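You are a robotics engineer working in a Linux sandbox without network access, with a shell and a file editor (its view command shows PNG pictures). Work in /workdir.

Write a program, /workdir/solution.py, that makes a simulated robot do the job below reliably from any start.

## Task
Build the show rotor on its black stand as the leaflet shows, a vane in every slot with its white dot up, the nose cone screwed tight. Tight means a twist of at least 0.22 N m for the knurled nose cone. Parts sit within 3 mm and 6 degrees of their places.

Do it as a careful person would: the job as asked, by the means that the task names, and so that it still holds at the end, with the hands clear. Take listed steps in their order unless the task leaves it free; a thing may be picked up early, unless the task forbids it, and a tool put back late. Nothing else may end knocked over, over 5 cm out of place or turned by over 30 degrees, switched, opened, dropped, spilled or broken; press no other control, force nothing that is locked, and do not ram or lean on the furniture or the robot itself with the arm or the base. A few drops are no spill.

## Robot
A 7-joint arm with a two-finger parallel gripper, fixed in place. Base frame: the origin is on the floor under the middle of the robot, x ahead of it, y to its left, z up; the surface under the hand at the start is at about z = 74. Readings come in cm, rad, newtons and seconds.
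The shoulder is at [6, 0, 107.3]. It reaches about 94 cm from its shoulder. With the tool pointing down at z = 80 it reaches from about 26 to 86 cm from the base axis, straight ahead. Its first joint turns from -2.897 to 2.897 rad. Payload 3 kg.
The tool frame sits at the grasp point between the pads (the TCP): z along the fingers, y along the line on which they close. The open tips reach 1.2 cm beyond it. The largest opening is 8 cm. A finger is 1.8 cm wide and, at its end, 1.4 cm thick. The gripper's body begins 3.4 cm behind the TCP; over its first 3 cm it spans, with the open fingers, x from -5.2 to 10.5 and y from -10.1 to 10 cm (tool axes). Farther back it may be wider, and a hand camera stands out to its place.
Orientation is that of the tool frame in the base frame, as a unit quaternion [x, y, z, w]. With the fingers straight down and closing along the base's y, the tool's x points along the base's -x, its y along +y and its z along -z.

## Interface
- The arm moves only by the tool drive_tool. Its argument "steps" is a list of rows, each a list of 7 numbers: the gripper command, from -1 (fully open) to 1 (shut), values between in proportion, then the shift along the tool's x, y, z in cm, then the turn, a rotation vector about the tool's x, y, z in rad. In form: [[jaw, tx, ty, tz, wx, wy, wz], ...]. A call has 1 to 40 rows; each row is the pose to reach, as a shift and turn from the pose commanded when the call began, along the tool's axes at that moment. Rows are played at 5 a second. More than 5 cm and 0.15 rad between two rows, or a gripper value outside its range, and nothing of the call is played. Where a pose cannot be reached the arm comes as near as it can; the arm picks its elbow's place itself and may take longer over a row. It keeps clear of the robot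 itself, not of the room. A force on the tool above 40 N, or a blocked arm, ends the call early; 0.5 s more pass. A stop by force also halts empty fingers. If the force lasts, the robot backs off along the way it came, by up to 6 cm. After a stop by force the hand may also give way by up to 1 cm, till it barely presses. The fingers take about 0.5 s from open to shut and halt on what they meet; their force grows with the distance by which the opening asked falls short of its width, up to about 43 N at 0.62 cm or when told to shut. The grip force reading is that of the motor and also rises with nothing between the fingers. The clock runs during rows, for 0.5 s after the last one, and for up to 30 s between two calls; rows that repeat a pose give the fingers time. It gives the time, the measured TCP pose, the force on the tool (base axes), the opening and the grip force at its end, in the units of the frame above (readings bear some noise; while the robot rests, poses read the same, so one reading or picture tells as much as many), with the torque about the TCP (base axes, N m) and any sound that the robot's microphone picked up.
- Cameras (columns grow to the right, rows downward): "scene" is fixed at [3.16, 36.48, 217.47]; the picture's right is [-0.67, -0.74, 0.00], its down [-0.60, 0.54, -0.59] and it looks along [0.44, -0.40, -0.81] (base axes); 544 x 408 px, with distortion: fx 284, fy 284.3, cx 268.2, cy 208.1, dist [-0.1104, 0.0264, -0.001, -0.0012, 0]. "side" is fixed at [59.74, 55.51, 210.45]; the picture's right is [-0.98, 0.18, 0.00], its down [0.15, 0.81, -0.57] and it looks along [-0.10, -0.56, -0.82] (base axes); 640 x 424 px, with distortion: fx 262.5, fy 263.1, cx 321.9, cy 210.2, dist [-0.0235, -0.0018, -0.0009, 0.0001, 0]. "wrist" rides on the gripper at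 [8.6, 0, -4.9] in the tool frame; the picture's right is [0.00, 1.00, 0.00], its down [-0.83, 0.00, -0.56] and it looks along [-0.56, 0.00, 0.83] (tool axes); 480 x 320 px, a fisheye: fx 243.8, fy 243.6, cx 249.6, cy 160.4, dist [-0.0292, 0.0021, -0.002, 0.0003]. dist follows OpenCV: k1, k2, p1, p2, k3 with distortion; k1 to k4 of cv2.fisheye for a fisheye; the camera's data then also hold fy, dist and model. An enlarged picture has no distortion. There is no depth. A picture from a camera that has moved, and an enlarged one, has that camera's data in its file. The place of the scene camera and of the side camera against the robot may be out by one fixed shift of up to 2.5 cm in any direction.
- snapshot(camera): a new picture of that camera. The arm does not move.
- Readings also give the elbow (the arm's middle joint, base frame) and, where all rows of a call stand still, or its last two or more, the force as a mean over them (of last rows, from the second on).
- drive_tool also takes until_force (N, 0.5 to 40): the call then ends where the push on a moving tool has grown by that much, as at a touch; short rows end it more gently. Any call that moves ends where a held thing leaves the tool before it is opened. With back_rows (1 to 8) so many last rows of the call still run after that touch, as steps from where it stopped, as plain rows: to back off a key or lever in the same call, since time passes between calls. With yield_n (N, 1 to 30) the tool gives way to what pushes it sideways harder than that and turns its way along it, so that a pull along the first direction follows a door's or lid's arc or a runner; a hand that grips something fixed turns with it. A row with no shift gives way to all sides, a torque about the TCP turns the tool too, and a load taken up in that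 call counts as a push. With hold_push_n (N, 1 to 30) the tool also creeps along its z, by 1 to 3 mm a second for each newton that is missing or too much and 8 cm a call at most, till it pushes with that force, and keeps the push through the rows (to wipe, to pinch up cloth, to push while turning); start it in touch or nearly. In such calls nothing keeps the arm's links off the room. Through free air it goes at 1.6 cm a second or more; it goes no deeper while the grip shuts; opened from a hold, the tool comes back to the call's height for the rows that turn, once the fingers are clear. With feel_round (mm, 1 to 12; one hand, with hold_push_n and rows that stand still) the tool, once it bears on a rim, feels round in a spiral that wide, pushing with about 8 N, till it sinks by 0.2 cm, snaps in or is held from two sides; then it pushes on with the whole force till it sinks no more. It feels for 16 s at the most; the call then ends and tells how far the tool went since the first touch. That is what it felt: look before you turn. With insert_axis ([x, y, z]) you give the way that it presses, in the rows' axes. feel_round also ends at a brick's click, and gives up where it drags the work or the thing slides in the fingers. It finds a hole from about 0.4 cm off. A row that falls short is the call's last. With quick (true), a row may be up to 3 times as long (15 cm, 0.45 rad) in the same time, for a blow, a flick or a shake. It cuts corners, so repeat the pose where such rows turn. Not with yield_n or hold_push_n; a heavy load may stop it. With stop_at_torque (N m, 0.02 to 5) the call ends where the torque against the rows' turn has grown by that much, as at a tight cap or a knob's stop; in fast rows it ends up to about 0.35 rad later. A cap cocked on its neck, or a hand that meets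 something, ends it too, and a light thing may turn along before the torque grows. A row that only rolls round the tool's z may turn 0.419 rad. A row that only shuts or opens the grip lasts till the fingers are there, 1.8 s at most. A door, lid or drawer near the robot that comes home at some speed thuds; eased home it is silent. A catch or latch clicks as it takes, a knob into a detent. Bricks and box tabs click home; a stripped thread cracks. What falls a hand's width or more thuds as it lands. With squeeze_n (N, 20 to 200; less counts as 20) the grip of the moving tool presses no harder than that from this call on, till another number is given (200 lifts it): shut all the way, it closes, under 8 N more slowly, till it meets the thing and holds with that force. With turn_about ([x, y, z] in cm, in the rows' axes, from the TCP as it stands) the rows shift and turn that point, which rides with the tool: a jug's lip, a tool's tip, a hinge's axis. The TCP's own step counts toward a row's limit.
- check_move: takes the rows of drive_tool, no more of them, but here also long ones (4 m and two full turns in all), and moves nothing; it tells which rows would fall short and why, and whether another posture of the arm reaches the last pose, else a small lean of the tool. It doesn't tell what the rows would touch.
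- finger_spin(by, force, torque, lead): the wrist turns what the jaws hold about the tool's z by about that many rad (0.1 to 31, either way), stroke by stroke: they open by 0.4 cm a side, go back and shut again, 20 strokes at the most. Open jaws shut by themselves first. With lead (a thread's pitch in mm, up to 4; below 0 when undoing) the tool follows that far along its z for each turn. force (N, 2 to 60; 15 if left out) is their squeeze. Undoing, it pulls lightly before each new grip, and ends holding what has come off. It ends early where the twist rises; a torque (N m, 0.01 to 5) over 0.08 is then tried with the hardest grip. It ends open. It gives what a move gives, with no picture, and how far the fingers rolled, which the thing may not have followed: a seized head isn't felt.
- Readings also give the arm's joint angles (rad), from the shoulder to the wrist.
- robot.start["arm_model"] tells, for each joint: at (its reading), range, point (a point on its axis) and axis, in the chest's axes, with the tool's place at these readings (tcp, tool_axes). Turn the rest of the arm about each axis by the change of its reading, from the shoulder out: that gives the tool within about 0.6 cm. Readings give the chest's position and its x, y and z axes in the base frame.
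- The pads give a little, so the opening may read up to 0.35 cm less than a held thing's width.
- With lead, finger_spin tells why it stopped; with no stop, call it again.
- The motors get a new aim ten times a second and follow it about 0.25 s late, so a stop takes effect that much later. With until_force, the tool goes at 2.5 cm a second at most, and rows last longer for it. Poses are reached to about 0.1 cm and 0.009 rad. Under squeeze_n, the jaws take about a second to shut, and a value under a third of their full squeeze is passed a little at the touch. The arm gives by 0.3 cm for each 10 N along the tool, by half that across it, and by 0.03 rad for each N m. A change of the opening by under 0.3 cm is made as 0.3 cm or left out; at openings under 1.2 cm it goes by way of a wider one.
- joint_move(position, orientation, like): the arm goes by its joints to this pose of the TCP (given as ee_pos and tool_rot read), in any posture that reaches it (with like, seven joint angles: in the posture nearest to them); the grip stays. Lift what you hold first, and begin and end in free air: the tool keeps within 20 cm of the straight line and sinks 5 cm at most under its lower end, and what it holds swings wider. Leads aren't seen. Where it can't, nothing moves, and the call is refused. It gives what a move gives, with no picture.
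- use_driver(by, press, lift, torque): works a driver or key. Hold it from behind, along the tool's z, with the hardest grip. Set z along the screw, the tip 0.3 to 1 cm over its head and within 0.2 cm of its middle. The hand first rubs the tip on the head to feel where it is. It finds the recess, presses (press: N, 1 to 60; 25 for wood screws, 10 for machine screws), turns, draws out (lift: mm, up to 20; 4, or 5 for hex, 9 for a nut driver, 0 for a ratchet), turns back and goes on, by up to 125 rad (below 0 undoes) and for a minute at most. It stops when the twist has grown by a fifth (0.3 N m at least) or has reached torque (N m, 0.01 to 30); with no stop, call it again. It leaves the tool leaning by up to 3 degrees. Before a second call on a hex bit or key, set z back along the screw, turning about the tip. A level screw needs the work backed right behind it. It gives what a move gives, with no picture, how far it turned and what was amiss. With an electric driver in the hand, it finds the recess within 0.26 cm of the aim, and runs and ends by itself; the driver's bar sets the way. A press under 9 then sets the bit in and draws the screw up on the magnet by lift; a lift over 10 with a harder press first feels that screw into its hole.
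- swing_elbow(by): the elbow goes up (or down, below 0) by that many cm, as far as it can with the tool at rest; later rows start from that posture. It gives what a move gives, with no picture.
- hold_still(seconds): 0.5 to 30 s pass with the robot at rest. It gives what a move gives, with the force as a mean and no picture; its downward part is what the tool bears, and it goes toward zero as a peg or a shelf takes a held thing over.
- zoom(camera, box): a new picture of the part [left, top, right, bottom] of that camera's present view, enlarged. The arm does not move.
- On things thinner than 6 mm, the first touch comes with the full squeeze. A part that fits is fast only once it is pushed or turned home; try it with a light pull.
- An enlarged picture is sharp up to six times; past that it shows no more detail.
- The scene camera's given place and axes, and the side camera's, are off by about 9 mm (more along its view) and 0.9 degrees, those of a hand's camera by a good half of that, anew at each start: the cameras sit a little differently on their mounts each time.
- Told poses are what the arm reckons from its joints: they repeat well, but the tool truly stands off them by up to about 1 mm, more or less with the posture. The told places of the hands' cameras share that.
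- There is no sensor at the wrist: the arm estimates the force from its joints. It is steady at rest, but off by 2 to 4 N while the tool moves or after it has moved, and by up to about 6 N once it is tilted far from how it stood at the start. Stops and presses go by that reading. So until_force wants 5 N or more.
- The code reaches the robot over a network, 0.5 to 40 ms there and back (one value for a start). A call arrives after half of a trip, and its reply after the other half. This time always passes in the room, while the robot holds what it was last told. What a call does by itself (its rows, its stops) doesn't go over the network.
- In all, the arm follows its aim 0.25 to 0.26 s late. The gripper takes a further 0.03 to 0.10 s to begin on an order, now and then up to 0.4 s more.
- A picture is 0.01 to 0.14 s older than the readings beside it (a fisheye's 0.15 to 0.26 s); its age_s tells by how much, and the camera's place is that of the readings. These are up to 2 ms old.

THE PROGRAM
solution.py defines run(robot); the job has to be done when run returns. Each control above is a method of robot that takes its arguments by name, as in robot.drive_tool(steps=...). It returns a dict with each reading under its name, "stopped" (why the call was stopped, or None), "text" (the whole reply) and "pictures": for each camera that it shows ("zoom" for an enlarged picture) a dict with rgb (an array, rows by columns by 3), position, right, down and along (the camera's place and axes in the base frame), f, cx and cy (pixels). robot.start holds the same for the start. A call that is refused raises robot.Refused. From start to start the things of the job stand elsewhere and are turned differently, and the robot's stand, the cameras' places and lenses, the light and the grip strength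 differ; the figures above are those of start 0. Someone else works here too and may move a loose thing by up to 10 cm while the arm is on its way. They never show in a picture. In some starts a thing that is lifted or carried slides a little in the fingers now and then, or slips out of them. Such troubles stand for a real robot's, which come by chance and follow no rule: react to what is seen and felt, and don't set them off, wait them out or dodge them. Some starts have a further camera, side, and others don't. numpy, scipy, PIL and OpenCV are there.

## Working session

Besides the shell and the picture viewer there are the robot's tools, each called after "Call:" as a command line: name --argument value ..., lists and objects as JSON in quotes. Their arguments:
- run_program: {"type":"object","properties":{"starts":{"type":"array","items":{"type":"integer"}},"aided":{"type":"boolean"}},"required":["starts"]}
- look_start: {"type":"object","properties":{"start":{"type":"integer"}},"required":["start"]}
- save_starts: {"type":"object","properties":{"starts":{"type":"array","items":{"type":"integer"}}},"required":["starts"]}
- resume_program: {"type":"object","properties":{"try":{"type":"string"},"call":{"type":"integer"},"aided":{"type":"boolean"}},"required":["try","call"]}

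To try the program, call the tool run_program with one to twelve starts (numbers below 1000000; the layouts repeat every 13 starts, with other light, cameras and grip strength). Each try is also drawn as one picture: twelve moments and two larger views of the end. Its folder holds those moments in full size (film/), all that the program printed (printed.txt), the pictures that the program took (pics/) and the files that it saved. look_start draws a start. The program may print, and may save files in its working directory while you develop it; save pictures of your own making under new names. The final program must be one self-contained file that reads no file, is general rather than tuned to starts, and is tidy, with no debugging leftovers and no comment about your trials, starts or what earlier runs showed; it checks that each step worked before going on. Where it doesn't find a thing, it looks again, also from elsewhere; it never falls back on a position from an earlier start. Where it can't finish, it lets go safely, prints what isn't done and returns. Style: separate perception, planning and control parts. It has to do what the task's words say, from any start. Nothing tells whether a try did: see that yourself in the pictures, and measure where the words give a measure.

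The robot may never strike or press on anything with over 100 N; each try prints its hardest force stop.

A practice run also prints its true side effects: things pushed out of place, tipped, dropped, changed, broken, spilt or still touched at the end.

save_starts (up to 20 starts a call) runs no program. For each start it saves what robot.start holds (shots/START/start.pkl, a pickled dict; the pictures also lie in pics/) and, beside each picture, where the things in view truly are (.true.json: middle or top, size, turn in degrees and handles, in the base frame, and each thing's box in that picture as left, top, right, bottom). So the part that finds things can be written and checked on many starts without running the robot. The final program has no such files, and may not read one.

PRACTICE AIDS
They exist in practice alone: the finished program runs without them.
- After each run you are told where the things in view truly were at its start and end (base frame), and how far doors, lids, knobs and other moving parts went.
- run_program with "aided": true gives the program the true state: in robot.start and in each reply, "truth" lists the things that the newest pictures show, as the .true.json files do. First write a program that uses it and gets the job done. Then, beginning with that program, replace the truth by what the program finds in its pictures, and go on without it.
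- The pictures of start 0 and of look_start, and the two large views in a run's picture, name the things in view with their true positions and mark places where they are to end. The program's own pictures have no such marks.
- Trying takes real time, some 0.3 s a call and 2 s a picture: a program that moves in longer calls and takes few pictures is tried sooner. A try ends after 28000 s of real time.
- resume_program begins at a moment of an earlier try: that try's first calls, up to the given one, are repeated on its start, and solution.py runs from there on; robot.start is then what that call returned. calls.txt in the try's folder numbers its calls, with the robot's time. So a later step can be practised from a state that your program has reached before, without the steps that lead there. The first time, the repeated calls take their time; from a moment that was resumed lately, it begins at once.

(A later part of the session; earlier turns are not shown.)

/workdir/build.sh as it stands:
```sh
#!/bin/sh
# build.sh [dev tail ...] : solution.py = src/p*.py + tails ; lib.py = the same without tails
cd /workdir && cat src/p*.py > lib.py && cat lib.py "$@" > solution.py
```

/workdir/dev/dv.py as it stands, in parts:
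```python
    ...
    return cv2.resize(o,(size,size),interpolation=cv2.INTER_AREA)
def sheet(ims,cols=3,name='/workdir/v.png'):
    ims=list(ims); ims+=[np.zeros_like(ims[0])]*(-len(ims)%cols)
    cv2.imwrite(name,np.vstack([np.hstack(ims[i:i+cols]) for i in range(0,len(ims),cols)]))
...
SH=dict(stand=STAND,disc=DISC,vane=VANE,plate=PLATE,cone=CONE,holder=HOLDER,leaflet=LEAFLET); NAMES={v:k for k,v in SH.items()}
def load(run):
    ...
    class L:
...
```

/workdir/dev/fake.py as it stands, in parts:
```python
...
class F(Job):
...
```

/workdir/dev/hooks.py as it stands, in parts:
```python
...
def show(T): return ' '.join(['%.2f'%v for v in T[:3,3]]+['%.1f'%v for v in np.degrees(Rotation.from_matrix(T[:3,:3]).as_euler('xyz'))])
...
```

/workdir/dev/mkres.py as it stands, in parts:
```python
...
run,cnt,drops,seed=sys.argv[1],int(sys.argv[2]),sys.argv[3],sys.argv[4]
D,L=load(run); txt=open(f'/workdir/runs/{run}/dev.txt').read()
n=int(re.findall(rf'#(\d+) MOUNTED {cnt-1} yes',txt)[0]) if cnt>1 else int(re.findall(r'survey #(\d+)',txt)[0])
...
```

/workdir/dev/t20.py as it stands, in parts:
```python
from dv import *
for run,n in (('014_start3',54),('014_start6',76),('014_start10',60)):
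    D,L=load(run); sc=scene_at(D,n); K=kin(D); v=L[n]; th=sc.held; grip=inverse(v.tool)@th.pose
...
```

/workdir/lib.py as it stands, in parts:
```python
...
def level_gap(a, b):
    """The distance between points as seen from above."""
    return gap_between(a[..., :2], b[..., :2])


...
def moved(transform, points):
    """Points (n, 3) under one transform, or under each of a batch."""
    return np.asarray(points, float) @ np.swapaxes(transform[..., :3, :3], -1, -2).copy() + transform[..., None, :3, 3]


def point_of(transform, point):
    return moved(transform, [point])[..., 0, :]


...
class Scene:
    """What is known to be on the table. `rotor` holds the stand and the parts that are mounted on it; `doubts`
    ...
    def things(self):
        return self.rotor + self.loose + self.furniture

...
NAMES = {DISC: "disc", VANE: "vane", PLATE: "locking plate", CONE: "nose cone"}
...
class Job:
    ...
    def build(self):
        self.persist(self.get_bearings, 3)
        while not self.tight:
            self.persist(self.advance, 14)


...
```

```bash
cd /workdir; cat src/p1_geometry.py; cat src/p5_planning.py
```

```text
"""Builds the show rotor: disc onto the stand, ten vanes into the disc, locking plate, nose cone.

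Lengths are in cm, angles in rad, poses are 4 x 4 matrices in the base frame. The parts of this file:
geometry, part models, perception (hand camera only), planning, control, and the job itself.
"""
from contextlib import suppress
from dataclasses import dataclass
from functools import cache, cached_property, partial

import cv2
import numpy as np
from scipy import fft, ndimage
from scipy.optimize import least_squares
from scipy.spatial import cKDTree
from scipy.spatial.transform import Rotation

# ======================================================================================================
# Geometry
# ======================================================================================================

X, Y, Z = np.eye(3)


def unit(v):
    v = np.asarray(v, float)
    return v / np.maximum(np.linalg.norm(v, axis=-1, keepdims=True), 1e-12)


def gap_between(a, b):
    return np.linalg.norm(a - b, axis=-1)


def level_gap(a, b):
    """The distance between points as seen from above."""
    return gap_between(a[..., :2], b[..., :2])


def rotation(vector):
    return Rotation.from_rotvec(vector).as_matrix()


def pose(turn=np.eye(3), place=(0, 0, 0)):
    turn, place = np.asarray(turn, float), np.asarray(place, float)
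    result = np.zeros(np.broadcast_shapes(turn.shape[:-2], place.shape[:-1]) + (4, 4))
    result[..., :3, :3], result[..., :3, 3], result[..., 3, 3] = turn, place, 1
    return result


def shift(vector):
    return pose(place=vector)


def spin(axis, angle):
    return pose(rotation(np.multiply.outer(angle, axis)))


def inverse(transform):
    return np.linalg.inv(transform)


def moved(transform, points):
    """Points (n, 3) under one transform, or under each of a batch."""
    return np.asarray(points, float) @ np.swapaxes(transform[..., :3, :3], -1, -2).copy() + transform[..., None, :3, 3]


def point_of(transform, point):
    return moved(transform, [point])[..., 0, :]


def from_twist(twist):
    return pose(rotation(twist[3:]), twist[:3])


def difference(goal, now):
    """Shift and rotation vector, along the base axes, that take one pose to another."""
    turn = Rotation.from_matrix(goal[..., :3, :3] @ np.swapaxes(now[..., :3, :3], -1, -2)).as_rotvec()
    return np.concatenate([goal[..., :3, 3] - now[..., :3, 3], turn], axis=-1)


def nudged(transform, twist):
    """The pose shifted, and turned about its own origin, along the base axes."""
    return pose(rotation(twist[..., 3:]) @ transform[:3, :3], transform[:3, 3] + twist[..., :3])


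def apart(a, b):
    """Distance and angle between two poses."""
    gap = difference(a, b)
    return np.linalg.norm(gap[..., :3], axis=-1), np.linalg.norm(gap[..., 3:], axis=-1)


def between(a, b, fractions):
    return nudged(a, np.outer(fractions, difference(b, a)))


def heading(vector):
    return np.arctan2(vector[..., 1], vector[..., 0])


def level(angle):
    """The horizontal unit vector at this heading."""
    return np.stack([np.cos(angle), np.sin(angle), np.zeros_like(angle)], axis=-1)


def upright(place, yaw=0.0):
    return shift(place) @ spin(Z, yaw)


def lean_of(transform):
    """Angle between a pose's z axis and the vertical."""
    return np.arccos(np.clip(transform[..., 2, 2], -1, 1))


def fingers_down(yaw, pitch=0.0):
    """Tool pose at the origin with the hand camera on the side `yaw`; a positive pitch raises the camera."""
    return spin(Z, yaw) @ spin(X, np.pi) @ spin(Y, pitch)


def spread(*axes):
    """All combinations of the given values, one flat array for each."""
    return [a.ravel() for a in np.meshgrid(*axes, indexing="ij")]


# ======================================================================================================
# Planning
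# ======================================================================================================

ORDER = [DISC] + [VANE] * SLOTS + [PLATE, CONE]
OPEN = 8.0                                               # the jaws' largest opening
STRETCHED_ELBOW = 0.55                                   # the fourth joint is kept above this
ELBOW_SWINGS = (0, 0.45, -0.45, 0.85, -0.85)             # the angles that are tried for the third joint
HOVER = 7.0                                              # how far from a grasp the hand stops to look
CLEAR = {DISC: 6.0, VANE: 2.15, PLATE: 3.2, CONE: 1.15}  # the height over its seat at which a part is lined up
HUB_FOOT = {DISC: DISC_TOP, PLATE: 0.37, CONE: 0}        # the height at which a part's hub begins
DETOUR = 4.0                                             # the cost of having to set a part down on the way
UNDERSIDE = 4.4                                          # the free height under the rotor
SKIM = 0.4                                               # how far a thing is raised to be drawn out from there


class Kinematics:
    """The arm's geometry from the start readings; every method works on batches of postures."""

    def __init__(self, start):
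        model = start["arm_model"]
        chest = pose(np.array(start["chest axes"]).T, start["chest position"])
        self.zero = np.array(model["at"])
        self.low, self.high = np.array(model["range"]).T
        self.points = moved(chest, model["point"])
        self.axes = unit(np.array(model["axis"]) @ chest[:3, :3].T)
        self.tool = chest @ pose(np.array(model["tool_axes"]).T, model["tcp"])
        self.shoulder = self.points[0]

    def forward(self, q):
        """Tool poses, and the points and axes of the joints."""
        total = np.tile(np.eye(4), (len(q), 1, 1))
        points, axes = np.empty((2, len(q), 7, 3))
        for j in range(7):
            points[:, j] = total[:, :3, :3] @ self.points[j] + total[:, :3, 3]
            axes[:, j] = total[:, :3, :3] @ self.axes[j]
            turn = rotation(np.outer(q[:, j] - self.zero[j], self.axes[j]))
            total = total @ pose(turn, self.points[j] - turn @ self.points[j])
        return total @ self.tool, points, axes

    def solve(self, goals, q, rounds=25):
        """Postures for tool poses, found from q with the elbow swung as it is there, and which reach their pose."""
        q = np.array(np.broadcast_to(q, (len(goals), 7)))
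        todo, reached = np.arange(len(q)), np.zeros(len(q), bool)
        for _ in range(rounds):
            tool, points, axes = self.forward(q[todo])
            error = difference(goals[todo], tool) / [30, 30, 30, 1, 1, 1]
            jacobian = np.concatenate([np.cross(axes, tool[:, None, :3, 3] - points) / 30, axes], axis=2)
            jacobian[:, 2] = 0
            gram = jacobian.transpose(0, 2, 1) @ jacobian + 1e-3 * np.eye(6)
            step = (jacobian @ np.linalg.solve(gram, error[..., None]))[..., 0]
            q[todo] += step / np.maximum(1, np.abs(step).max(axis=1, keepdims=True) / 0.4)
            q[:, 3] = np.maximum(q[:, 3], STRETCHED_ELBOW)
            reached[todo] = np.abs(error).max(axis=1) < 1e-3
            todo = np.flatnonzero(~reached)
            if not len(todo):
                break
        return q, reached

    def leeway(self, q):
        return np.minimum(q - self.low, self.high - q).min(axis=-1)

    def follow(self, goals, q):
        """Postures for tool poses close to that of q, and whether the arm gets to all of them."""
        postures, reached = self.solve(np.asarray(goals), q)
        return postures, reached.all() and self.leeway(postures).min() > 0.04 and np.abs(postures - q).max() < 1.3

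    def trace(self, goals, q):
        """As `follow`, for tool poses that the arm goes through one after the other."""
        postures, reached = [q], True
        for goal in goals:
            (posture,), reached = self.follow([goal], postures[-1])
            postures.append(posture)
            if not reached:
                break
        return np.array(postures[1:]), reached

    def raised(self, q, height):
        """The postures changed so that the tool is at least about this high, as far as the joints allow."""
        tools = self.forward(q)[0]
        rise = height - tools[:, 2, 3]
        higher = self.solve(shift(np.outer(rise, Z)) @ tools, q)[0]
        return np.where(rise[:, None] > 1, np.clip(higher, self.low + 0.08, self.high - 0.08), q)

    def postures(self, tools):
        """Elbow-up postures for tool poses, and how awkward each is (infinite where out of reach)."""
        index, swing = spread(np.arange(len(tools)), ELBOW_SWINGS)
        bearing = heading(tools[index, :3, 3] - self.shoulder)
        q = np.tile([0, 0.4, 0, 1.9, 0, 0.6, 0], (len(index), 1))
        q[:, 0], q[:, 2], q[:, 6] = bearing - swing, swing, np.pi + bearing - heading(tools[index, :3, 0])
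        q, reached = self.solve(tools[index], q)
        q[:, 6] = (q[:, 6] - self.low[6]) % (2 * np.pi) + self.low[6]
        leeway = self.leeway(q)
        strain = np.maximum(0, [0.35 - leeway, 0.9 - q[:, 3], 0.25 - np.abs(q[:, 5])]).sum(axis=0)
        cost = 0.4 * np.abs(swing) + 2 * strain
        cost = np.where(reached & (leeway > 0.12) & (np.abs(q[:, 4]) < 1.7), cost, np.inf).reshape(len(tools), -1)
        return q.reshape(len(tools), -1, 7)[np.arange(len(tools)), cost.argmin(axis=1)], cost.min(axis=1)


def lowest(tools, boxes):
    """For each tool pose, the height of the lowest corner of some boxes that ride with the tool."""
    return tools[:, 2, 3] + (boxes * tools[:, None, None, 2, :3]).min(axis=2).sum(axis=2).min(axis=1)


class Space:
    """The room that the hand has among some things, above the table."""

    def __init__(self, things, table):
        points = np.vstack([moved(thing.pose, thing.shape.surface(0.8 if thing.shape is LEAFLET else 0.25))
                            for thing in things] + [np.zeros((1, 3))])
        self.table, self.points = table, np.ascontiguousarray(points[np.argsort(points[:, 2])].T, np.float32)
        self.tall = cKDTree(np.vstack([points[points[:, 2] > table + 11], np.zeros(3)]))

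    def room(self, tools, boxes, most=2.0):
        """The least distance, up to `most`, between things or table and boxes that ride with the tool."""
        def gaps(points, low, high):
            return np.maximum(low[:, None] - points, points - high[:, None]).max(axis=0)

        boxes, least = boxes.astype(np.float32), most
        tools = np.asarray(tools, np.float32)
        for tool, low in zip(tools, lowest(tools, boxes)):
            near = tool[:3, :3].T @ (self.points[:, np.searchsorted(self.points[2], low - most):] - tool[:3, 3:])
            near = near.compress(gaps(near, boxes.min(axis=(0, 1)), boxes.max(axis=(0, 1))) < most, axis=1)
            least = min(least, 2.5 * (low - self.table), *(gaps(near, *box).min(initial=most) for box in boxes))
        return float(least)

    def forearm_clear(self, points):
        """Whether the forearm stays off the table and the tall things, for the joints' points of some postures."""
        forearm = np.linspace(points[:, 3], points[:, 5], 6)
        return min(self.tall.query(forearm)[0].min(), forearm[..., 2].min() - self.table) > 8


def padded_hand(width, load=None):
    """The hand's boxes, those of its body with a margin, and one round the points of what it holds."""
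    boxes = hand_boxes(width)
    boxes[2 * len(FINGER_BOXES):] += [[-0.25], [0.25]]
    return boxes if load is None else np.concatenate([boxes, [[load.min(axis=0), load.max(axis=0)]]])


def released(width):
    """The opening at which the jaws are clear of what they held."""
    return float(np.clip(width + 1.2, 1.7, OPEN))


def viewpoint(lens, target, distance, yaw, pitch, aside=0.0):
    """The tool pose that shows the target at this distance, `aside` rad to the right of the picture's middle."""
    tool = fingers_down(yaw, pitch)
    return shift(target - point_of(tool @ lens.mount, distance * unit((np.tan(aside), 0, 1)))) @ tool


def plan_route(kinematics, space, start, goal, boxes):
    """The postures to swing through from one posture to another: up, across as low as is free, and down."""
    def room(first, last):
        tools, points, _ = kinematics.forward(np.linspace(first, last, 4 + int(10 * np.abs(last - first).max())))
        return space.room(tools, boxes) if space.forearm_clear(points) else -np.inf

    ends = np.array([start, goal])
    allowed = [min(0.3, space.room([tool], boxes) - 0.15) for tool in kinematics.forward(ends)[0]]
    for needed in (1.2, 0.4):
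        for height in space.table + np.array([0, 13, 17, 23, 32, 42]):
            first, last = kinematics.raised(ends, height)
            if room(first, last) > needed and room(start, first) > allowed[0] and room(last, goal) > allowed[1]:
                legs = 1 + int(np.abs(last - first)[:2].max() / 1.2)
                stops = np.vstack([start, np.linspace(first, last, legs + 1), goal])
                return stops[1:][np.abs(np.diff(stops, axis=0)).max(axis=1) > 1e-3]
    return None


@dataclass
class Plan:
    """A pose for the tool, the pose from which it comes with the arm's posture there, and the jaws' opening; for
    a grasp also how far the thing has to go sideways before it is lifted, for a release the hand's way back and
    how the thing will come to rest."""
    tool: np.ndarray
    hover: np.ndarray
    joints: np.ndarray
    width: float
    cost: float
    aside: tuple = (0, 0, 0)
    way_back: tuple = ()
    outcome: np.ndarray = None


def cheapest(kinematics, hovers, costs, assess):
    """The best plan among some whose hover poses are given. `assess(index, joints)` gives one of the plans with
    its further cost, or None; it is only asked about those that are in reach and can still win."""
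    best = None
    for chunk in np.array_split(np.argsort(costs, kind="stable"), 1 + len(costs) // 60):
        if best and costs[chunk[0]] >= best.cost:
            break
        postures, awkward = kinematics.postures(hovers[chunk])
        for k in np.argsort(costs[chunk] + awkward):
            cost = costs[chunk[k]] + awkward[k]
            plan = assess(chunk[k], postures[k]) if cost < (best.cost if best else np.inf) else None
            if plan:
                plan.cost += cost
                best = plan if not best or plan.cost < best.cost else best
    return best


def tightness(room):
    """The cost of working with little room round the hand."""
    return np.interp(room, [0.12, 0.25, 0.5], [5, 1, 0]) if room > 0.12 else np.inf


def tip_drop(tools):
    """How far the fingertips reach below the tool's point when they are nearly shut."""
    return np.abs(tools[..., 2, :3]) @ (0.9, 1.6, 1.2)


def hub_grasps(thing, table):
    """Tool poses that take a round part across its hub; as for vane_grasps."""
    lean = lean_of(thing.pose)
    if thing.shape is CONE and lean > 0.8:
        return knurl_grasps(thing, table)
    if thing.shape is PLATE and lean > np.pi / 2:
        return cup_grasps(thing)
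    yaw, pitch = spread(np.radians(np.arange(0, 360, 15)), np.radians([0, 12, -12, 24, 35, 45]))
    tools = fingers_down(yaw, pitch)
< truncated lines 342-349 >
..., 44, -25, 0, 24]))
    tools = shift(point_of(cone.pose, 0.9 * Z)) @ fingers_down(heading(cone.pose[:3, 2]) + side + skew, pitch)
    turns_up = np.where(side == 0, pitch < -0.4, pitch > 0.7) & (skew == 0)
    tools[:, 2, 3] = np.maximum(tools[:, 2, 3], table + 0.25 + tip_drop(tools))
    return tools, DETOUR * (2 - turns_up) + 5 * np.abs(skew) + np.abs(pitch - 0.87) / 3, np.zeros(len(tools), bool)


def cup_grasps(plate):
    """Tool poses that take an upturned plate, with one fingertip in its hollow and one at its rim; those with the
    camera low can turn it back."""
    yaw, side, pitch = spread(np.radians(np.arange(0, 360, 12)), [1, -1], np.radians([-34, -30, 0, 25, 40, 55]))
    tips = np.column_stack([-0.45 * np.sign(pitch), 3.1 * side, np.full(len(yaw), 0.75)])
    tools = plate.pose @ spin(X, np.pi) @ shift(-0.15 * Z) @ fingers_down(yaw, pitch) @ shift(-tips)
    return tools, np.where(pitch < 0, DETOUR + 4 * (pitch + 0.6), 2 * DETOUR + pitch), np.zeros(len(tools), bool)


def vane_grasps(vane, table):
    """Tool poses that take a vane by its blade, by its platform or lengthwise, their costs, and which of them
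    are on the blade."""
    lean = lean_of(vane.pose)
    lying = 0.8 < lean < np.pi - 0.8
    rows = [(side, along, skew) for side in (np.pi, 0) for along in ((0.9,) if lying else (2.75, 4.0, 1.42))
            for skew in np.radians([0, 15, -15, 30, -30])]
    rows += [(side, VANE_LENGTH / 2, skew) for side in (np.pi / 2, -np.pi / 2) for skew in np.radians([0, 12, -12])]
    row, pitch, roll, raised = spread(np.arange(len(rows)), np.radians([12, 0, 24, 36, 48, -12, -24]),
                                      np.radians([0, 15, -15]), [0, 0.45])
    side, along, skew = np.array(rows)[row].T
    tools = fingers_down(heading(vane.pose[:3, 0]) + side + skew, pitch) @ spin(X, roll)
    places = moved(vane.pose, np.outer(along, X) + Z * VANE_HEIGHT / 2)
    places[:, 2] = np.maximum(table, places[:, 2] - 1.2) + 0.25 + raised + tip_drop(tools)
    tools[:, :3, 3] = places
    lengthwise, on_blade = along == VANE_LENGTH / 2, (along == 2.75) | (along == 4.0)
    costs = 3 * np.abs(skew) * (1 + lengthwise) + 4 * np.abs(roll) + 2 * raised + 0.6 * (along == 4.0)
    if lean < 0.8:
        direct = on_blade & (side == np.pi) & (pitch >= 0) & (pitch < 0.5)
        return tools, costs + np.abs(pitch - 0.2) + 0.6 * (pitch == 0) + DETOUR * ~direct + 0.5 * lengthwise, on_blade
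    from_dot_side = -tools[:, :3, 2] @ vane.pose[:3, 2] > 0.3 if lying else True
    turns_up = lengthwise & ((pitch > 0.8) | (pitch < -0.4)) & from_dot_side & (skew == 0) & (roll == 0)
    return tools, costs + DETOUR + (DETOUR + np.abs(pitch)) * ~turns_up, on_blade


def any_grasps(thing, table):
    """Tool poses that get some hold on a thing, however it lies; as for vane_grasps."""
    yaw, pitch, roll = spread(np.radians(np.arange(0, 360, 12)), np.radians([0, 15, -15, -28, 30, 45, 58]),
                              np.radians([0, 16, -16]))
    turns = fingers_down(yaw, pitch) @ spin(X, roll)
    skew = np.arcsin(np.abs(np.clip(turns[:, :3, 1] @ thing.pose[:3, 0 if thing.shape is VANE else 2], -1, 1)))
    if thing.shape is VANE:
        holds = [((along, 0, VANE_HEIGHT / 2), skew, 0.8) for along in (0.6, 1.4, 2.75, 4.0, 5.6)]
        holds.append((VANE.middle, np.pi / 2 - skew, 0.3))
    else:
        holds = [(Z * (HUB_FOOT[thing.shape] + 1.2), skew, 0.2)] + [(1.7 * Z, 1 + skew, 2.6)] * (thing.shape is CONE)
    tools, costs = [], []
    for point, off, allowed in holds:
        for back in (0, 0.7):
            held = shift(point_of(thing.pose, point)) @ turns @ shift(-back * Z)
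            held[:, 2, 3] = np.maximum(held[:, 2, 3], table + 0.2 + tip_drop(held))
            tools.append(held[off < allowed])
            costs.append((3 * DETOUR + 3 * off / allowed + np.abs(pitch) + 3 * np.abs(roll) + back)[off < allowed])
    return np.concatenate(tools), np.concatenate(costs), np.zeros(sum(map(len, costs)), bool)


def pinch(tool, thing, on_blade):
    """The tool centred on what lies between its fingers, and the width of that."""
    points = moved(inverse(tool), thing.cloud)
    if on_blade:
        along = tool[:3, :3].T @ thing.pose[:3, 0]
        root = points[(thing.shape.cloud[:, 0] < 1.61) & (points[:, 2] < 1.4), 0]
        slid = along * max(0, 1.12 + np.max(root * np.sign(along[0]), initial=-9)) / abs(along[0])
        tool, points = tool @ shift(slid), points - slid
    across = points[np.all(np.abs(points[:, :2]) < (1.0, OPEN / 2), axis=1) & (points[:, 2] < 1.3), 1]
    if len(across) < 10:
        return tool, np.inf
    return tool @ shift(Y * (across.max() + across.min()) / 2), np.ptp(across)


def squared(shape, grip):
    """The pose in the tool frame that a part takes when the pads press it flat."""
    if shape is not VANE:
        return grip
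    along = inverse(grip)[0, 3]
    faces = grip[:3, :3] @ rotation(X * blade_twist(along + 0.33) * (along > PLATFORM_END + 0.5))
    normal = grip[:3, 0] if abs(grip[1, 0]) > 0.7 else faces[:, 1 + np.abs(faces[1, 1:]).argmax()]
    turn = np.cross(normal * np.sign(normal[1]), Y)
    return pose(rotation(unit(turn) * np.arcsin(np.linalg.norm(turn)))) @ grip


def hold_depth(shape, grip):
    """How far a part reaches up between the fingers."""
    points = moved(grip, shape.cloud)
    return 1.2 - points[np.abs(points[:, 0]) < 0.9, 2].min(initial=1.2)


def fit_to_mount(shape, grip):
    """Whether a part that lies so in the fingers can be put in its place under the camera's eye."""
    tool = inverse(grip)
    pitch, roll = np.arcsin(np.clip(tool[2, :2], -1, 1))
    if tool[2, 2] > -0.8 or pitch < -0.15:
        return False
    if shape is VANE:
        return tool[0, 0] < -0.8 and abs(roll) < 0.3 and 2.4 < tool[0, 3] < 4.8
    return shape is not CONE or (tool[2, 2] < -0.998 and np.linalg.norm(grip[:2, 3]) < 0.2)


def seats_on(rotor):
    """The poses in which the next part may sit on the parts that are mounted."""
    shape = ORDER[len(rotor) - 1]
    if shape is DISC:
        return rotor[0].pose @ shift(FLANGE_TOP * Z) @ spin(Z, np.array([0, np.pi]))
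    if shape is VANE:
        first = shift((SLOT_RADIUS + 0.035, 0, SLOT_FLOOR))
        slots = rotor[1].pose @ spin(Z, 2 * np.pi * np.arange(SLOTS) / SLOTS) @ first
        return np.array([slot for slot in slots if all(apart(slot, vane.pose)[0] > 1 for vane in rotor[2:])][:1])
    height = SLOT_FLOOR + VANE_HEIGHT + PLATE_TOP * (shape is CONE)
    return rotor[1].pose @ shift(height * Z) @ spin(Z, np.radians(np.arange(0, 360, 15)))


def finished(rotor):
    """The rotor as it will be."""
    rotor = list(rotor)
    for shape in ORDER[len(rotor) - 1:]:
        rotor.append(Thing(shape, seats_on(rotor)[0]))
    return rotor


def plan_seat(kinematics, space, shape, grip, seats, width):
    """The best of the tool poses that put a held part on one of its seats."""
    tools, boxes = seats @ inverse(grip), padded_hand(released(width))
    hovers, inward = shift((CLEAR[shape] + 2.5) * Z) @ tools, heading(kinematics.shoulder - seats[0, :3, 3])

    def assess(k, joints):
        cost = tightness(space.room([tools[k], shift(2 * Z) @ tools[k]], boxes, 0.5))
        if np.isfinite(cost) and kinematics.follow(tools[[k]], joints)[1]:
            return Plan(tools[k], hovers[k], joints, width, cost)
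        return None

    return cheapest(kinematics, hovers, 0.1 * (1 - np.cos(heading(tools[:, :3, 0]) - inward)), assess)


def ways_out(space, thing):
    """The level shifts, the shortest first, that bring a thing to where it can be lifted straight up."""
    roof, cloud = cKDTree(space.points[:2, space.points[2] > space.table + UNDERSIDE].T), thing.cloud[::3]

    def touches(tree, points, gap):
        return np.isfinite(tree.query(points[:, :tree.m], distance_upper_bound=gap)[0]).any()

    if thing.middle[2] > space.table + UNDERSIDE or not touches(roof, cloud, 0.25):
        return [np.zeros(3)]
    solid, ways = cKDTree(space.points.T), []
    for direction in ring(circle(1, 24), 0):
        for way in np.outer(np.arange(1, 14), direction):
            if touches(solid, cloud + SKIM * Z + way, 0.15):
                break
            if not touches(roof, cloud + way, 0.5):
                ways.append(way)
                break
    return sorted(ways, key=np.linalg.norm)


def plan_grasp(kinematics, space, thing, seats=None, tried=(), like=None, grasps=None):
    """The best way to take a thing; one that lets it go straight to one of the seats costs less than DETOUR.
    Tool poses like those tried before are shunned, and those turned like a given one preferred."""
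    tools, costs, on_blade = (grasps or (vane_grasps if thing.shape is VANE else hub_grasps))(thing, space.table)
    itself, inward, exits = Space([thing], -np.inf), heading(kinematics.shoulder - thing.middle), ways_out(space, thing)
    bias = 0.1 * (1 - np.cos(heading(tools[:, :3, 0]) - inward)) + (0 if like is None else apart(tools, like)[1] > 0.45)
    bias += sum(3.0 * (np.array(apart(tools, tool)).T < (1.0, 0.3)).all(axis=1) for tool in tried)

    def gets_out(tool, span, aside):
        shifts = np.vstack([SKIM * Z + np.outer([0.3, 0.6, 1], aside), aside + np.outer([1.5, 3, 5, HOVER], Z)])
        return space.room(shift(shifts[3 * (not aside.any()):]) @ tool, padded_hand(span), 0.2) > 0.1

    def assess(k, joints):
        tool, span = pinch(tools[k], thing, on_blade[k])
        way = tool @ shift(np.outer([0, -1.5, -3.5, -HOVER], Z))
        options = []
        for width in np.clip([span + 1.3, span + 0.7], 1.5, OPEN) if span < OPEN - 0.6 else ():
            fits_in = space.room(way[:1], padded_hand(width), 0.2) > 0.12
            if fits_in and itself.room(way[:1], hand_boxes(width), 0.1) > 0.08:
                options.append((tightness(space.room(way, padded_hand(width), 0.5)) + 0.3 * len(options), width))
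        cost, width = min(options, default=(np.inf, 0))
        aside = None if np.isinf(cost) else next((aside for aside in exits if gets_out(tool, span, aside)), None)
        if aside is None:
            return None
        postures, reached = kinematics.follow([way[-1], tool, shift(aside) @ tool], joints)
        if not reached or not space.forearm_clear(kinematics.forward(postures)[1]):
            return None
        grip = squared(thing.shape, inverse(tool) @ thing.pose)
        if seats is not None and costs[k] < DETOUR and not (
                fit_to_mount(thing.shape, grip) and plan_seat(kinematics, space, thing.shape, grip, seats, span)):
            cost += DETOUR
        return Plan(tool, way[-1], postures[0], width, cost, tuple(aside))

    return cheapest(kinematics, tools @ shift(-HOVER * Z), costs + bias, assess) if exits else None


def at_ease(plan, thing):
    """Whether a grasp is there, and hardly costlier than it has to be for a thing that lies so."""
    return plan is not None and plan.cost < DETOUR * ((thing.shape is VANE) + (lean_of(thing.pose) > 0.8)) + 1.5


def free_spot(kinematics, scene, space):
    """A clear place on the table beside the stand, in easy reach."""
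    spots = Ground(scene.on_table(scene.stand.middle), 27, 1.5).points.reshape(-1, 3)
    from_stand, from_arm = level_gap(spots, scene.stand.middle), level_gap(spots, kinematics.shoulder)
    clear = np.minimum(cKDTree(space.points[:2].T).query(spots[:, :2])[0], from_stand - 11)
    merit = np.minimum(clear, 10) - 0.1 * from_stand - 0.5 * np.maximum(0, np.abs(from_arm - 48) - 10)
    return spots[np.where(from_stand < 27, merit, -np.inf).argmax()]


# For each part: the rolls (in degrees) at which it stays, and the tilts from which it falls back to them.
RESTS = {VANE: ([0, 90, -90, 180], np.arange(-21, 22, 7)), DISC: ([0], np.arange(-36, 37, 4)),
         CONE: ([0, 99, -99], np.arange(-36, 37, 4)), PLATE: ([0, 180], np.arange(-75, 76, 3))}


def way_back(tool, hooked):
    """The poses by which the open hand leaves what it has set down. A plate that leans on a finger in its hollow
    slides off once the fingers point down."""
    if not hooked:
        return tool @ shift([-HOVER * Z])
    yaw = heading(tool[:3, 2])
    return shift(tool[:3, 3] - np.outer([4.5, 10], level(yaw)) - 1.2 * Z) @ fingers_down(yaw, 0.25)


def rests(shape, grip, outward):
    """Turns at which a held part may be let go, those at which it then comes to rest, and their costs: upright if
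    the grip allows, or tilted so little that it rights itself; else on another side; at worst just as it hangs."""
    yaws = outward + np.radians(np.arange(0, 360, 20))
    yaw, roll, tilt, twist = spread(yaws, *map(np.radians, RESTS[shape]), [0, 0.3, -0.3] if shape is PLATE else [0])
    hanging = fingers_down(yaws) @ pose(grip[:3, :3])
    released_at, resting_at = (np.concatenate([spin(Z, yaw) @ spin(X, lean) @ spin(Z, twist), hanging])
                               for lean in (roll + tilt, roll))
    costs = 4 * np.abs(roll) * (1 + (shape is PLATE)) + 8 * np.abs(tilt) + np.abs(twist)
    return released_at, resting_at, np.r_[costs + 0.3 * (1 - np.cos(yaw - outward)), np.full(len(yaws), 40)]


def plan_rest(kinematics, space, shape, grip, spot, width):
    """The best tool pose that sets a held part down at the spot."""
    grip, boxes = grip if shape is VANE else grip @ spin(Z, heading(grip[1, :3])), padded_hand(released(width))
    turns, last_turns, costs = rests(shape, grip, heading(spot - kinematics.shoulder))
    poses = resting(shape, shift(spot) @ turns @ shift(-shape.middle), space.table)
    tools = poses @ inverse(grip)
    steep = tools[:, 2, 2] < (-0.15 if shape is PLATE else -0.55)
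    usable = np.flatnonzero(steep & (lowest(tools, boxes) > space.table - 1.5))

    def assess(index, joints):
        k = usable[index]
        hooked = shape is PLATE and grip[2, 2] > 0 and last_turns[k, 2, 2] > 0
        foot = shift(min(moved(poses[k], shape.cloud), key=lambda point: point[2]))
        fallen = shift(2.2 * hooked * tools[k, :3, 2]) @ foot @ last_turns[k] @ inverse(foot @ turns[k]) @ poses[k]
        rested = Thing(shape, resting(shape, fallen, space.table))
        for drop in (0, 0.2, 0.4, 0.8, 1.5):
            tool = shift(drop * Z) @ tools[k]
            back = way_back(tool, hooked)
            way = np.array([tool, *between(tool, back[0], [0.3, 0.6]), *back])
            if space.room(way, boxes, 0.5) > 0.15:
                postures, reached = kinematics.trace(way, joints)
                if not reached or not space.forearm_clear(kinematics.forward(postures)[1]):
                    break
                again = plan_grasp(kinematics, space, rested)
                hard = again is None or again.cost > 1.5 + DETOUR * (lean_of(rested.pose) > 0.8)
                cost = 2 * drop + 6 * (drop > 0.5) + 2 * hard
                return Plan(tool, shift(4 * Z) @ tools[k], joints, width, cost, way_back=back, outcome=rested.pose)
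        return None

    return cheapest(kinematics, shift(4 * Z) @ tools[usable], costs[usable], assess)
```

```bash
for f in /tmp/fa.txt /tmp/fb.txt; do tail -n 20 $f | cut -c1-200; done
```

```text
0 ok {'swing': 305, 'inspect': 45, 'pick': 45, 'drop': 17} {} 28s
1 ok {'swing': 139, 'inspect': 24, 'pick': 24, 'drop': 6} {} 13s
2 ok {'swing': 195, 'inspect': 34, 'pick': 34, 'drop': 9} {} 18s
3 ok {'swing': 274, 'inspect': 40, 'pick': 40, 'drop': 14} {} 25s
4 ok {'swing': 183, 'inspect': 31, 'pick': 31, 'drop': 8} {} 22s
5 ok {'swing': 116, 'inspect': 23, 'pick': 23, 'drop': 4} {} 12s
6 ok {'swing': 116, 'inspect': 22, 'pick': 22, 'drop': 4} {} 14s
7 ok {'swing': 147, 'inspect': 23, 'pick': 23, 'drop': 7} {} 12s
8 ok {'swing': 145, 'inspect': 26, 'pick': 26, 'refused': 1, 'drop': 5} {} 15s
9 ok {'swing': 128, 'inspect': 26, 'pick': 26, 'drop': 5} {} 14s
10 FAILED 3 {'swing': 307, 'inspect': 29, 'pick': 29, 'drop': 7, 'refused': 6} {'no part can be taken.': 1, 'the vane was not found.': 13} 49s
11 ok {'swing': 112, 'inspect': 21, 'pick': 21, 'drop': 4} {} 10s
12 ok {'swing': 147, 'inspect': 27, 'pick': 27, 'drop': 6, 'refused': 3} {} 14s
```

```bash
cd /workdir/dev; cat fake.py
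```

```text
"""fake.py DROP_P SEED layouts... : the job's planning on a kinematic stand-in"""
from dv import *
import collections
P=float(sys.argv[1]); seed=int(sys.argv[2])
class FArm(Arm):
    def __init__(s,job,start):
        s.job=job; s.jaw=-1; s.width=8; s.joints=np.array(start['joint angles']); s.tool=s.aim=job.kinematics.forward(s.joints[None])[0][0]; s.reply={'stopped':None}
        s.robot=type('R',(),{'Refused':KeyError})
    def line(s,*goals,**k):
        ok=True
        for g in goals:
            K=s.job.kinematics; q,r=K.solve(g[None],s.joints); ok=bool(r[0]) and K.leeway(q)[0]>0
            if not ok: N['short']+=1
            s.joints=np.clip(q[0],K.low,K.high); s.tool=s.aim=g if ok else K.forward(s.joints[None])[0][0]
        return ok
    def swing(s,g,j):
        K=s.job.kinematics; T=K.forward(np.linspace(s.joints,j,20))[0][:,:3,3]
        if T[:,2].min()<min(T[0,2],T[-1,2])-4 or np.linalg.norm(np.cross(T-T[0],unit(T[-1]-T[0])),axis=1).max()>18: N['refused']+=1; raise KeyError('far')
        N['swing']+=1; s.joints=j; s.tool=s.aim=g; return True
    def jaws(s,w): s.jaw=1 if w==0 else 0; s.width=w if w else s.span
    def screw(s,*a): s.jaw=0; return 16,False
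class F(Job):
    def __init__(s,D,n):
        s.kinematics=kin(D); s.arm=FArm(s,D['start']); s.lens=D['lens']; s.scene=scene_at(D,n); s.held=s.grip=None; s.tried_grasps=[]; s.tight=False
        s.scene.find_parts([load_[i] for i in range(2,6)],ORDER); s.arm.span=1
    def get_bearings(s): pass
    def inspect(s,t): N['inspect']+=1
    def approach(s,t,seats):
        p=Job.approach(s,t,seats); s.arm.span=pinch(p.tool,t,False)[1]; N['pick']+=1; return p
    def check_grip(s,guesses=None,radius=None):
        t=s.held; t.pose=s.arm.tool@s.grip
        if guesses and t.shape is VANE and rng.random()<P:
            for _ in range(200):
                T=resting(VANE,upright(t.middle+np.r_[rng.normal(size=2)*5,0],rng.uniform(0,7))@spin(X,np.radians(rng.choice([0,90,-90,90,-90,180])))@shift(-VANE.middle),s.scene.table)
                if cKDTree(np.vstack([o.cloud for o in s.scene.besides(t)])).query(moved(T,VANE.cloud))[0].min()>0.15: t.pose=T; break
            t.measured=True; t.set_aside=False; s.scene.loose[s.scene.loose.index(t)]=Thing(t.shape,t.pose,True); s.held=None; s.arm.width=0; N['drop']+=1; raise Setback('drop')
    def let_go(s,way):
        t=s.held; Job.let_go(s,way)
        if t.pose[2,3]<s.scene.table+4 and t.shape is VANE:
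            c=[resting(VANE,upright(t.middle,heading(t.pose[:3,0]))@spin(X,r)@shift(-VANE.middle),s.scene.table) for r in np.radians([0,90,-90,180])]
            t.pose=min(c,key=lambda T:apart(T,t.pose)[1])
    def line_up(s,seat): g=shift(CLEAR[s.held.shape]*Z)@seat@inverse(s.grip); s.arm.reach(g); return g,seat
    def seated(s,shape,seats,others): return Thing(shape,seats[0]) if not s.stock else None
    stock=False
    def take_stock(s,a): s.stock=True; Job.take_stock(s,a); s.stock=False
    def twist_home(s): return True
    def look(s,*a): return 0
    def survey(s,views=(),close_views=(),first=0): s.picture=lambda b:b; s.look_round(*SURVEYS[first%3])
import io,contextlib
for L_ in map(int,sys.argv[3:]):
    run=f'014_start{L_}' if L_ else '011'; D,load_=load(run); n=int(open(f'/workdir/runs/{run}{"" if L_ else "_start0"}/dev.txt').read().split('survey #')[1].split()[0])+1 if L_ else 12
    N=collections.Counter(); rng=np.random.default_rng(seed*100+L_); job=F(D,n); t0=time.time(); o=io.StringIO()
    try:
        with contextlib.redirect_stdout(o): job.build()
        res='ok'
    except Setback as e: res=f'FAILED {len(job.missing)}'; pickle.dump([(NAMES[t.shape],t.pose,t in job.scene.rotor) for t in job.scene.things],open(f'/tmp/fake{seed}_{L_}.pkl','wb'))
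    print(L_,res,dict(N),dict(collections.Counter(l[9:50] for l in o.getvalue().split('\n') if l and 'drop' not in l)),'%.0fs'%(time.time()-t0),flush=True)
```

```bash
cd /workdir/dev; cat > t63.py <<'E'
import sys; sys.argv=['x','0.3','12']
exec(open('fake.py').read())
old=Scene.lose
def lose(s,t):
    pickle.dump(([(NAMES[o.shape],o.pose,'r' if o in s.rotor else 'l') for o in s.things],s.things.index(t),s.table),open('/tmp/lost2.pkl','wb')); raise SystemExit
Scene.lose=lose
L_=10; run='014_start10'; D,load_=load(run); n=int(open(f'/workdir/runs/{run}/dev.txt').read().split('survey #')[1].split()[0])+1
N=collections.Counter(); rng=np.random.default_rng(seed*100+L_); job=F(D,n)
try:
    with contextlib.redirect_stdout(io.StringIO()): job.build()
except SystemExit: pass
th,i,table=pickle.load(open('/tmp/lost2.pkl','rb'))
print('table',table,'shoulder',job.kinematics.shoulder); 
for k,(nm,T,r) in enumerate(th):
    if k==i or level_gap(point_of(T,SH[nm].middle),point_of(th[i][1],VANE.middle))<25: print('*' if k==i else ' ',nm,r,show(T),point_of(T,SH[nm].middle))
import matplotlib; matplotlib.use('Agg'); import matplotlib.pyplot as plt
plt.figure(figsize=(8,8))
for k,(nm,T,r) in enumerate(th):
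    p=moved(T,SH[nm].cloud); plt.plot(p[:,0],p[:,1],'r.' if k==i else '.',ms=1)
plt.plot(*job.kinematics.shoulder[:2],'k*'); plt.axis('equal'); plt.savefig('/workdir/v.png',dpi=90)
E
python3 t63.py 2>&1 | tail -30
```

```text
table 73.93921760014855 shoulder [  5.98   -0.008 107.3  ]
* vane l [  89.967   45.305   73.939    0.       0.    -102.083] [89.297 42.171 75.142]
  holder l [68.678 40.022 73.896  0.028  0.055 45.514] [68.679 40.023 74.576]
Traceback (most recent call last):
  File "/workdir/dev/t63.py", line 16, in <module>
    import matplotlib; matplotlib.use('Agg'); import matplotlib.pyplot as plt
    ^^^^^^^^^^^^^^^^^
ModuleNotFoundError: No module named 'matplotlib'
```

```bash
cd /workdir/dev; python3 - <<'E'
from dv import *
import glob
for f in sorted(glob.glob('/workdir/runs/00[78]*/log.pkl')):
    D=pickle.load(open(f,'rb')); idx=[i for i,l in enumerate(D['log']) if l['tag']=='leaflet']
    if idx:
        print(f,idx); run=f.split('/')[3]; D,L=load(run); sheet([cv2.resize(L[i].rgb[...,::-1],(600,600)) for i in idx[:2]],2); break
E
cd /workdir; ./build.sh; python3 -m pyflakes solution.py 2>&1 | head; awk 'length>120' solution.py | wc -l; wc solution.py; grep -n "print(\|open(\|import " solution.py; python3 - <<'E'
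import ast,re
src=open('/workdir/solution.py').read(); t=ast.parse(src)
names=set()
for n in ast.walk(t):
    if isinstance(n,(ast.FunctionDef,ast.ClassDef)): names.add(n.name)
for n in t.body:
    if isinstance(n,ast.Assign):
        for x in ast.walk(n):
            if isinstance(x,ast.Name) and isinstance(x.ctx,ast.Store): names.add(x.id)
print('unused:',[n for n in names if len(re.findall(r'\b'+n+r'\b',src))<2])
E
ls start0/pics; ls *.png
```

```text
/workdir/runs/008_start5/log.pkl [22, 23, 24]
python3.13: No module named pyflakes
0
  2267  13762 114319 solution.py
6:from contextlib import suppress
7:from dataclasses import dataclass
8:from functools import cache, cached_property, partial
10:import cv2
11:import numpy as np
12:from scipy import fft, ndimage
13:from scipy.optimize import least_squares
14:from scipy.spatial import cKDTree
15:from scipy.spatial.transform import Rotation
2247:                print(f"Setback: {setback}.")
2260:        print("The rotor is built and its nose cone is tight.")
2263:        print(f"Gave up: {setback}. Not done: {', '.join(left)}.")
unused: []
000_scene.json
000_scene.png
000_side.json
000_side.png
000_wrist.json
000_wrist.png
v.png
v2.png
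```

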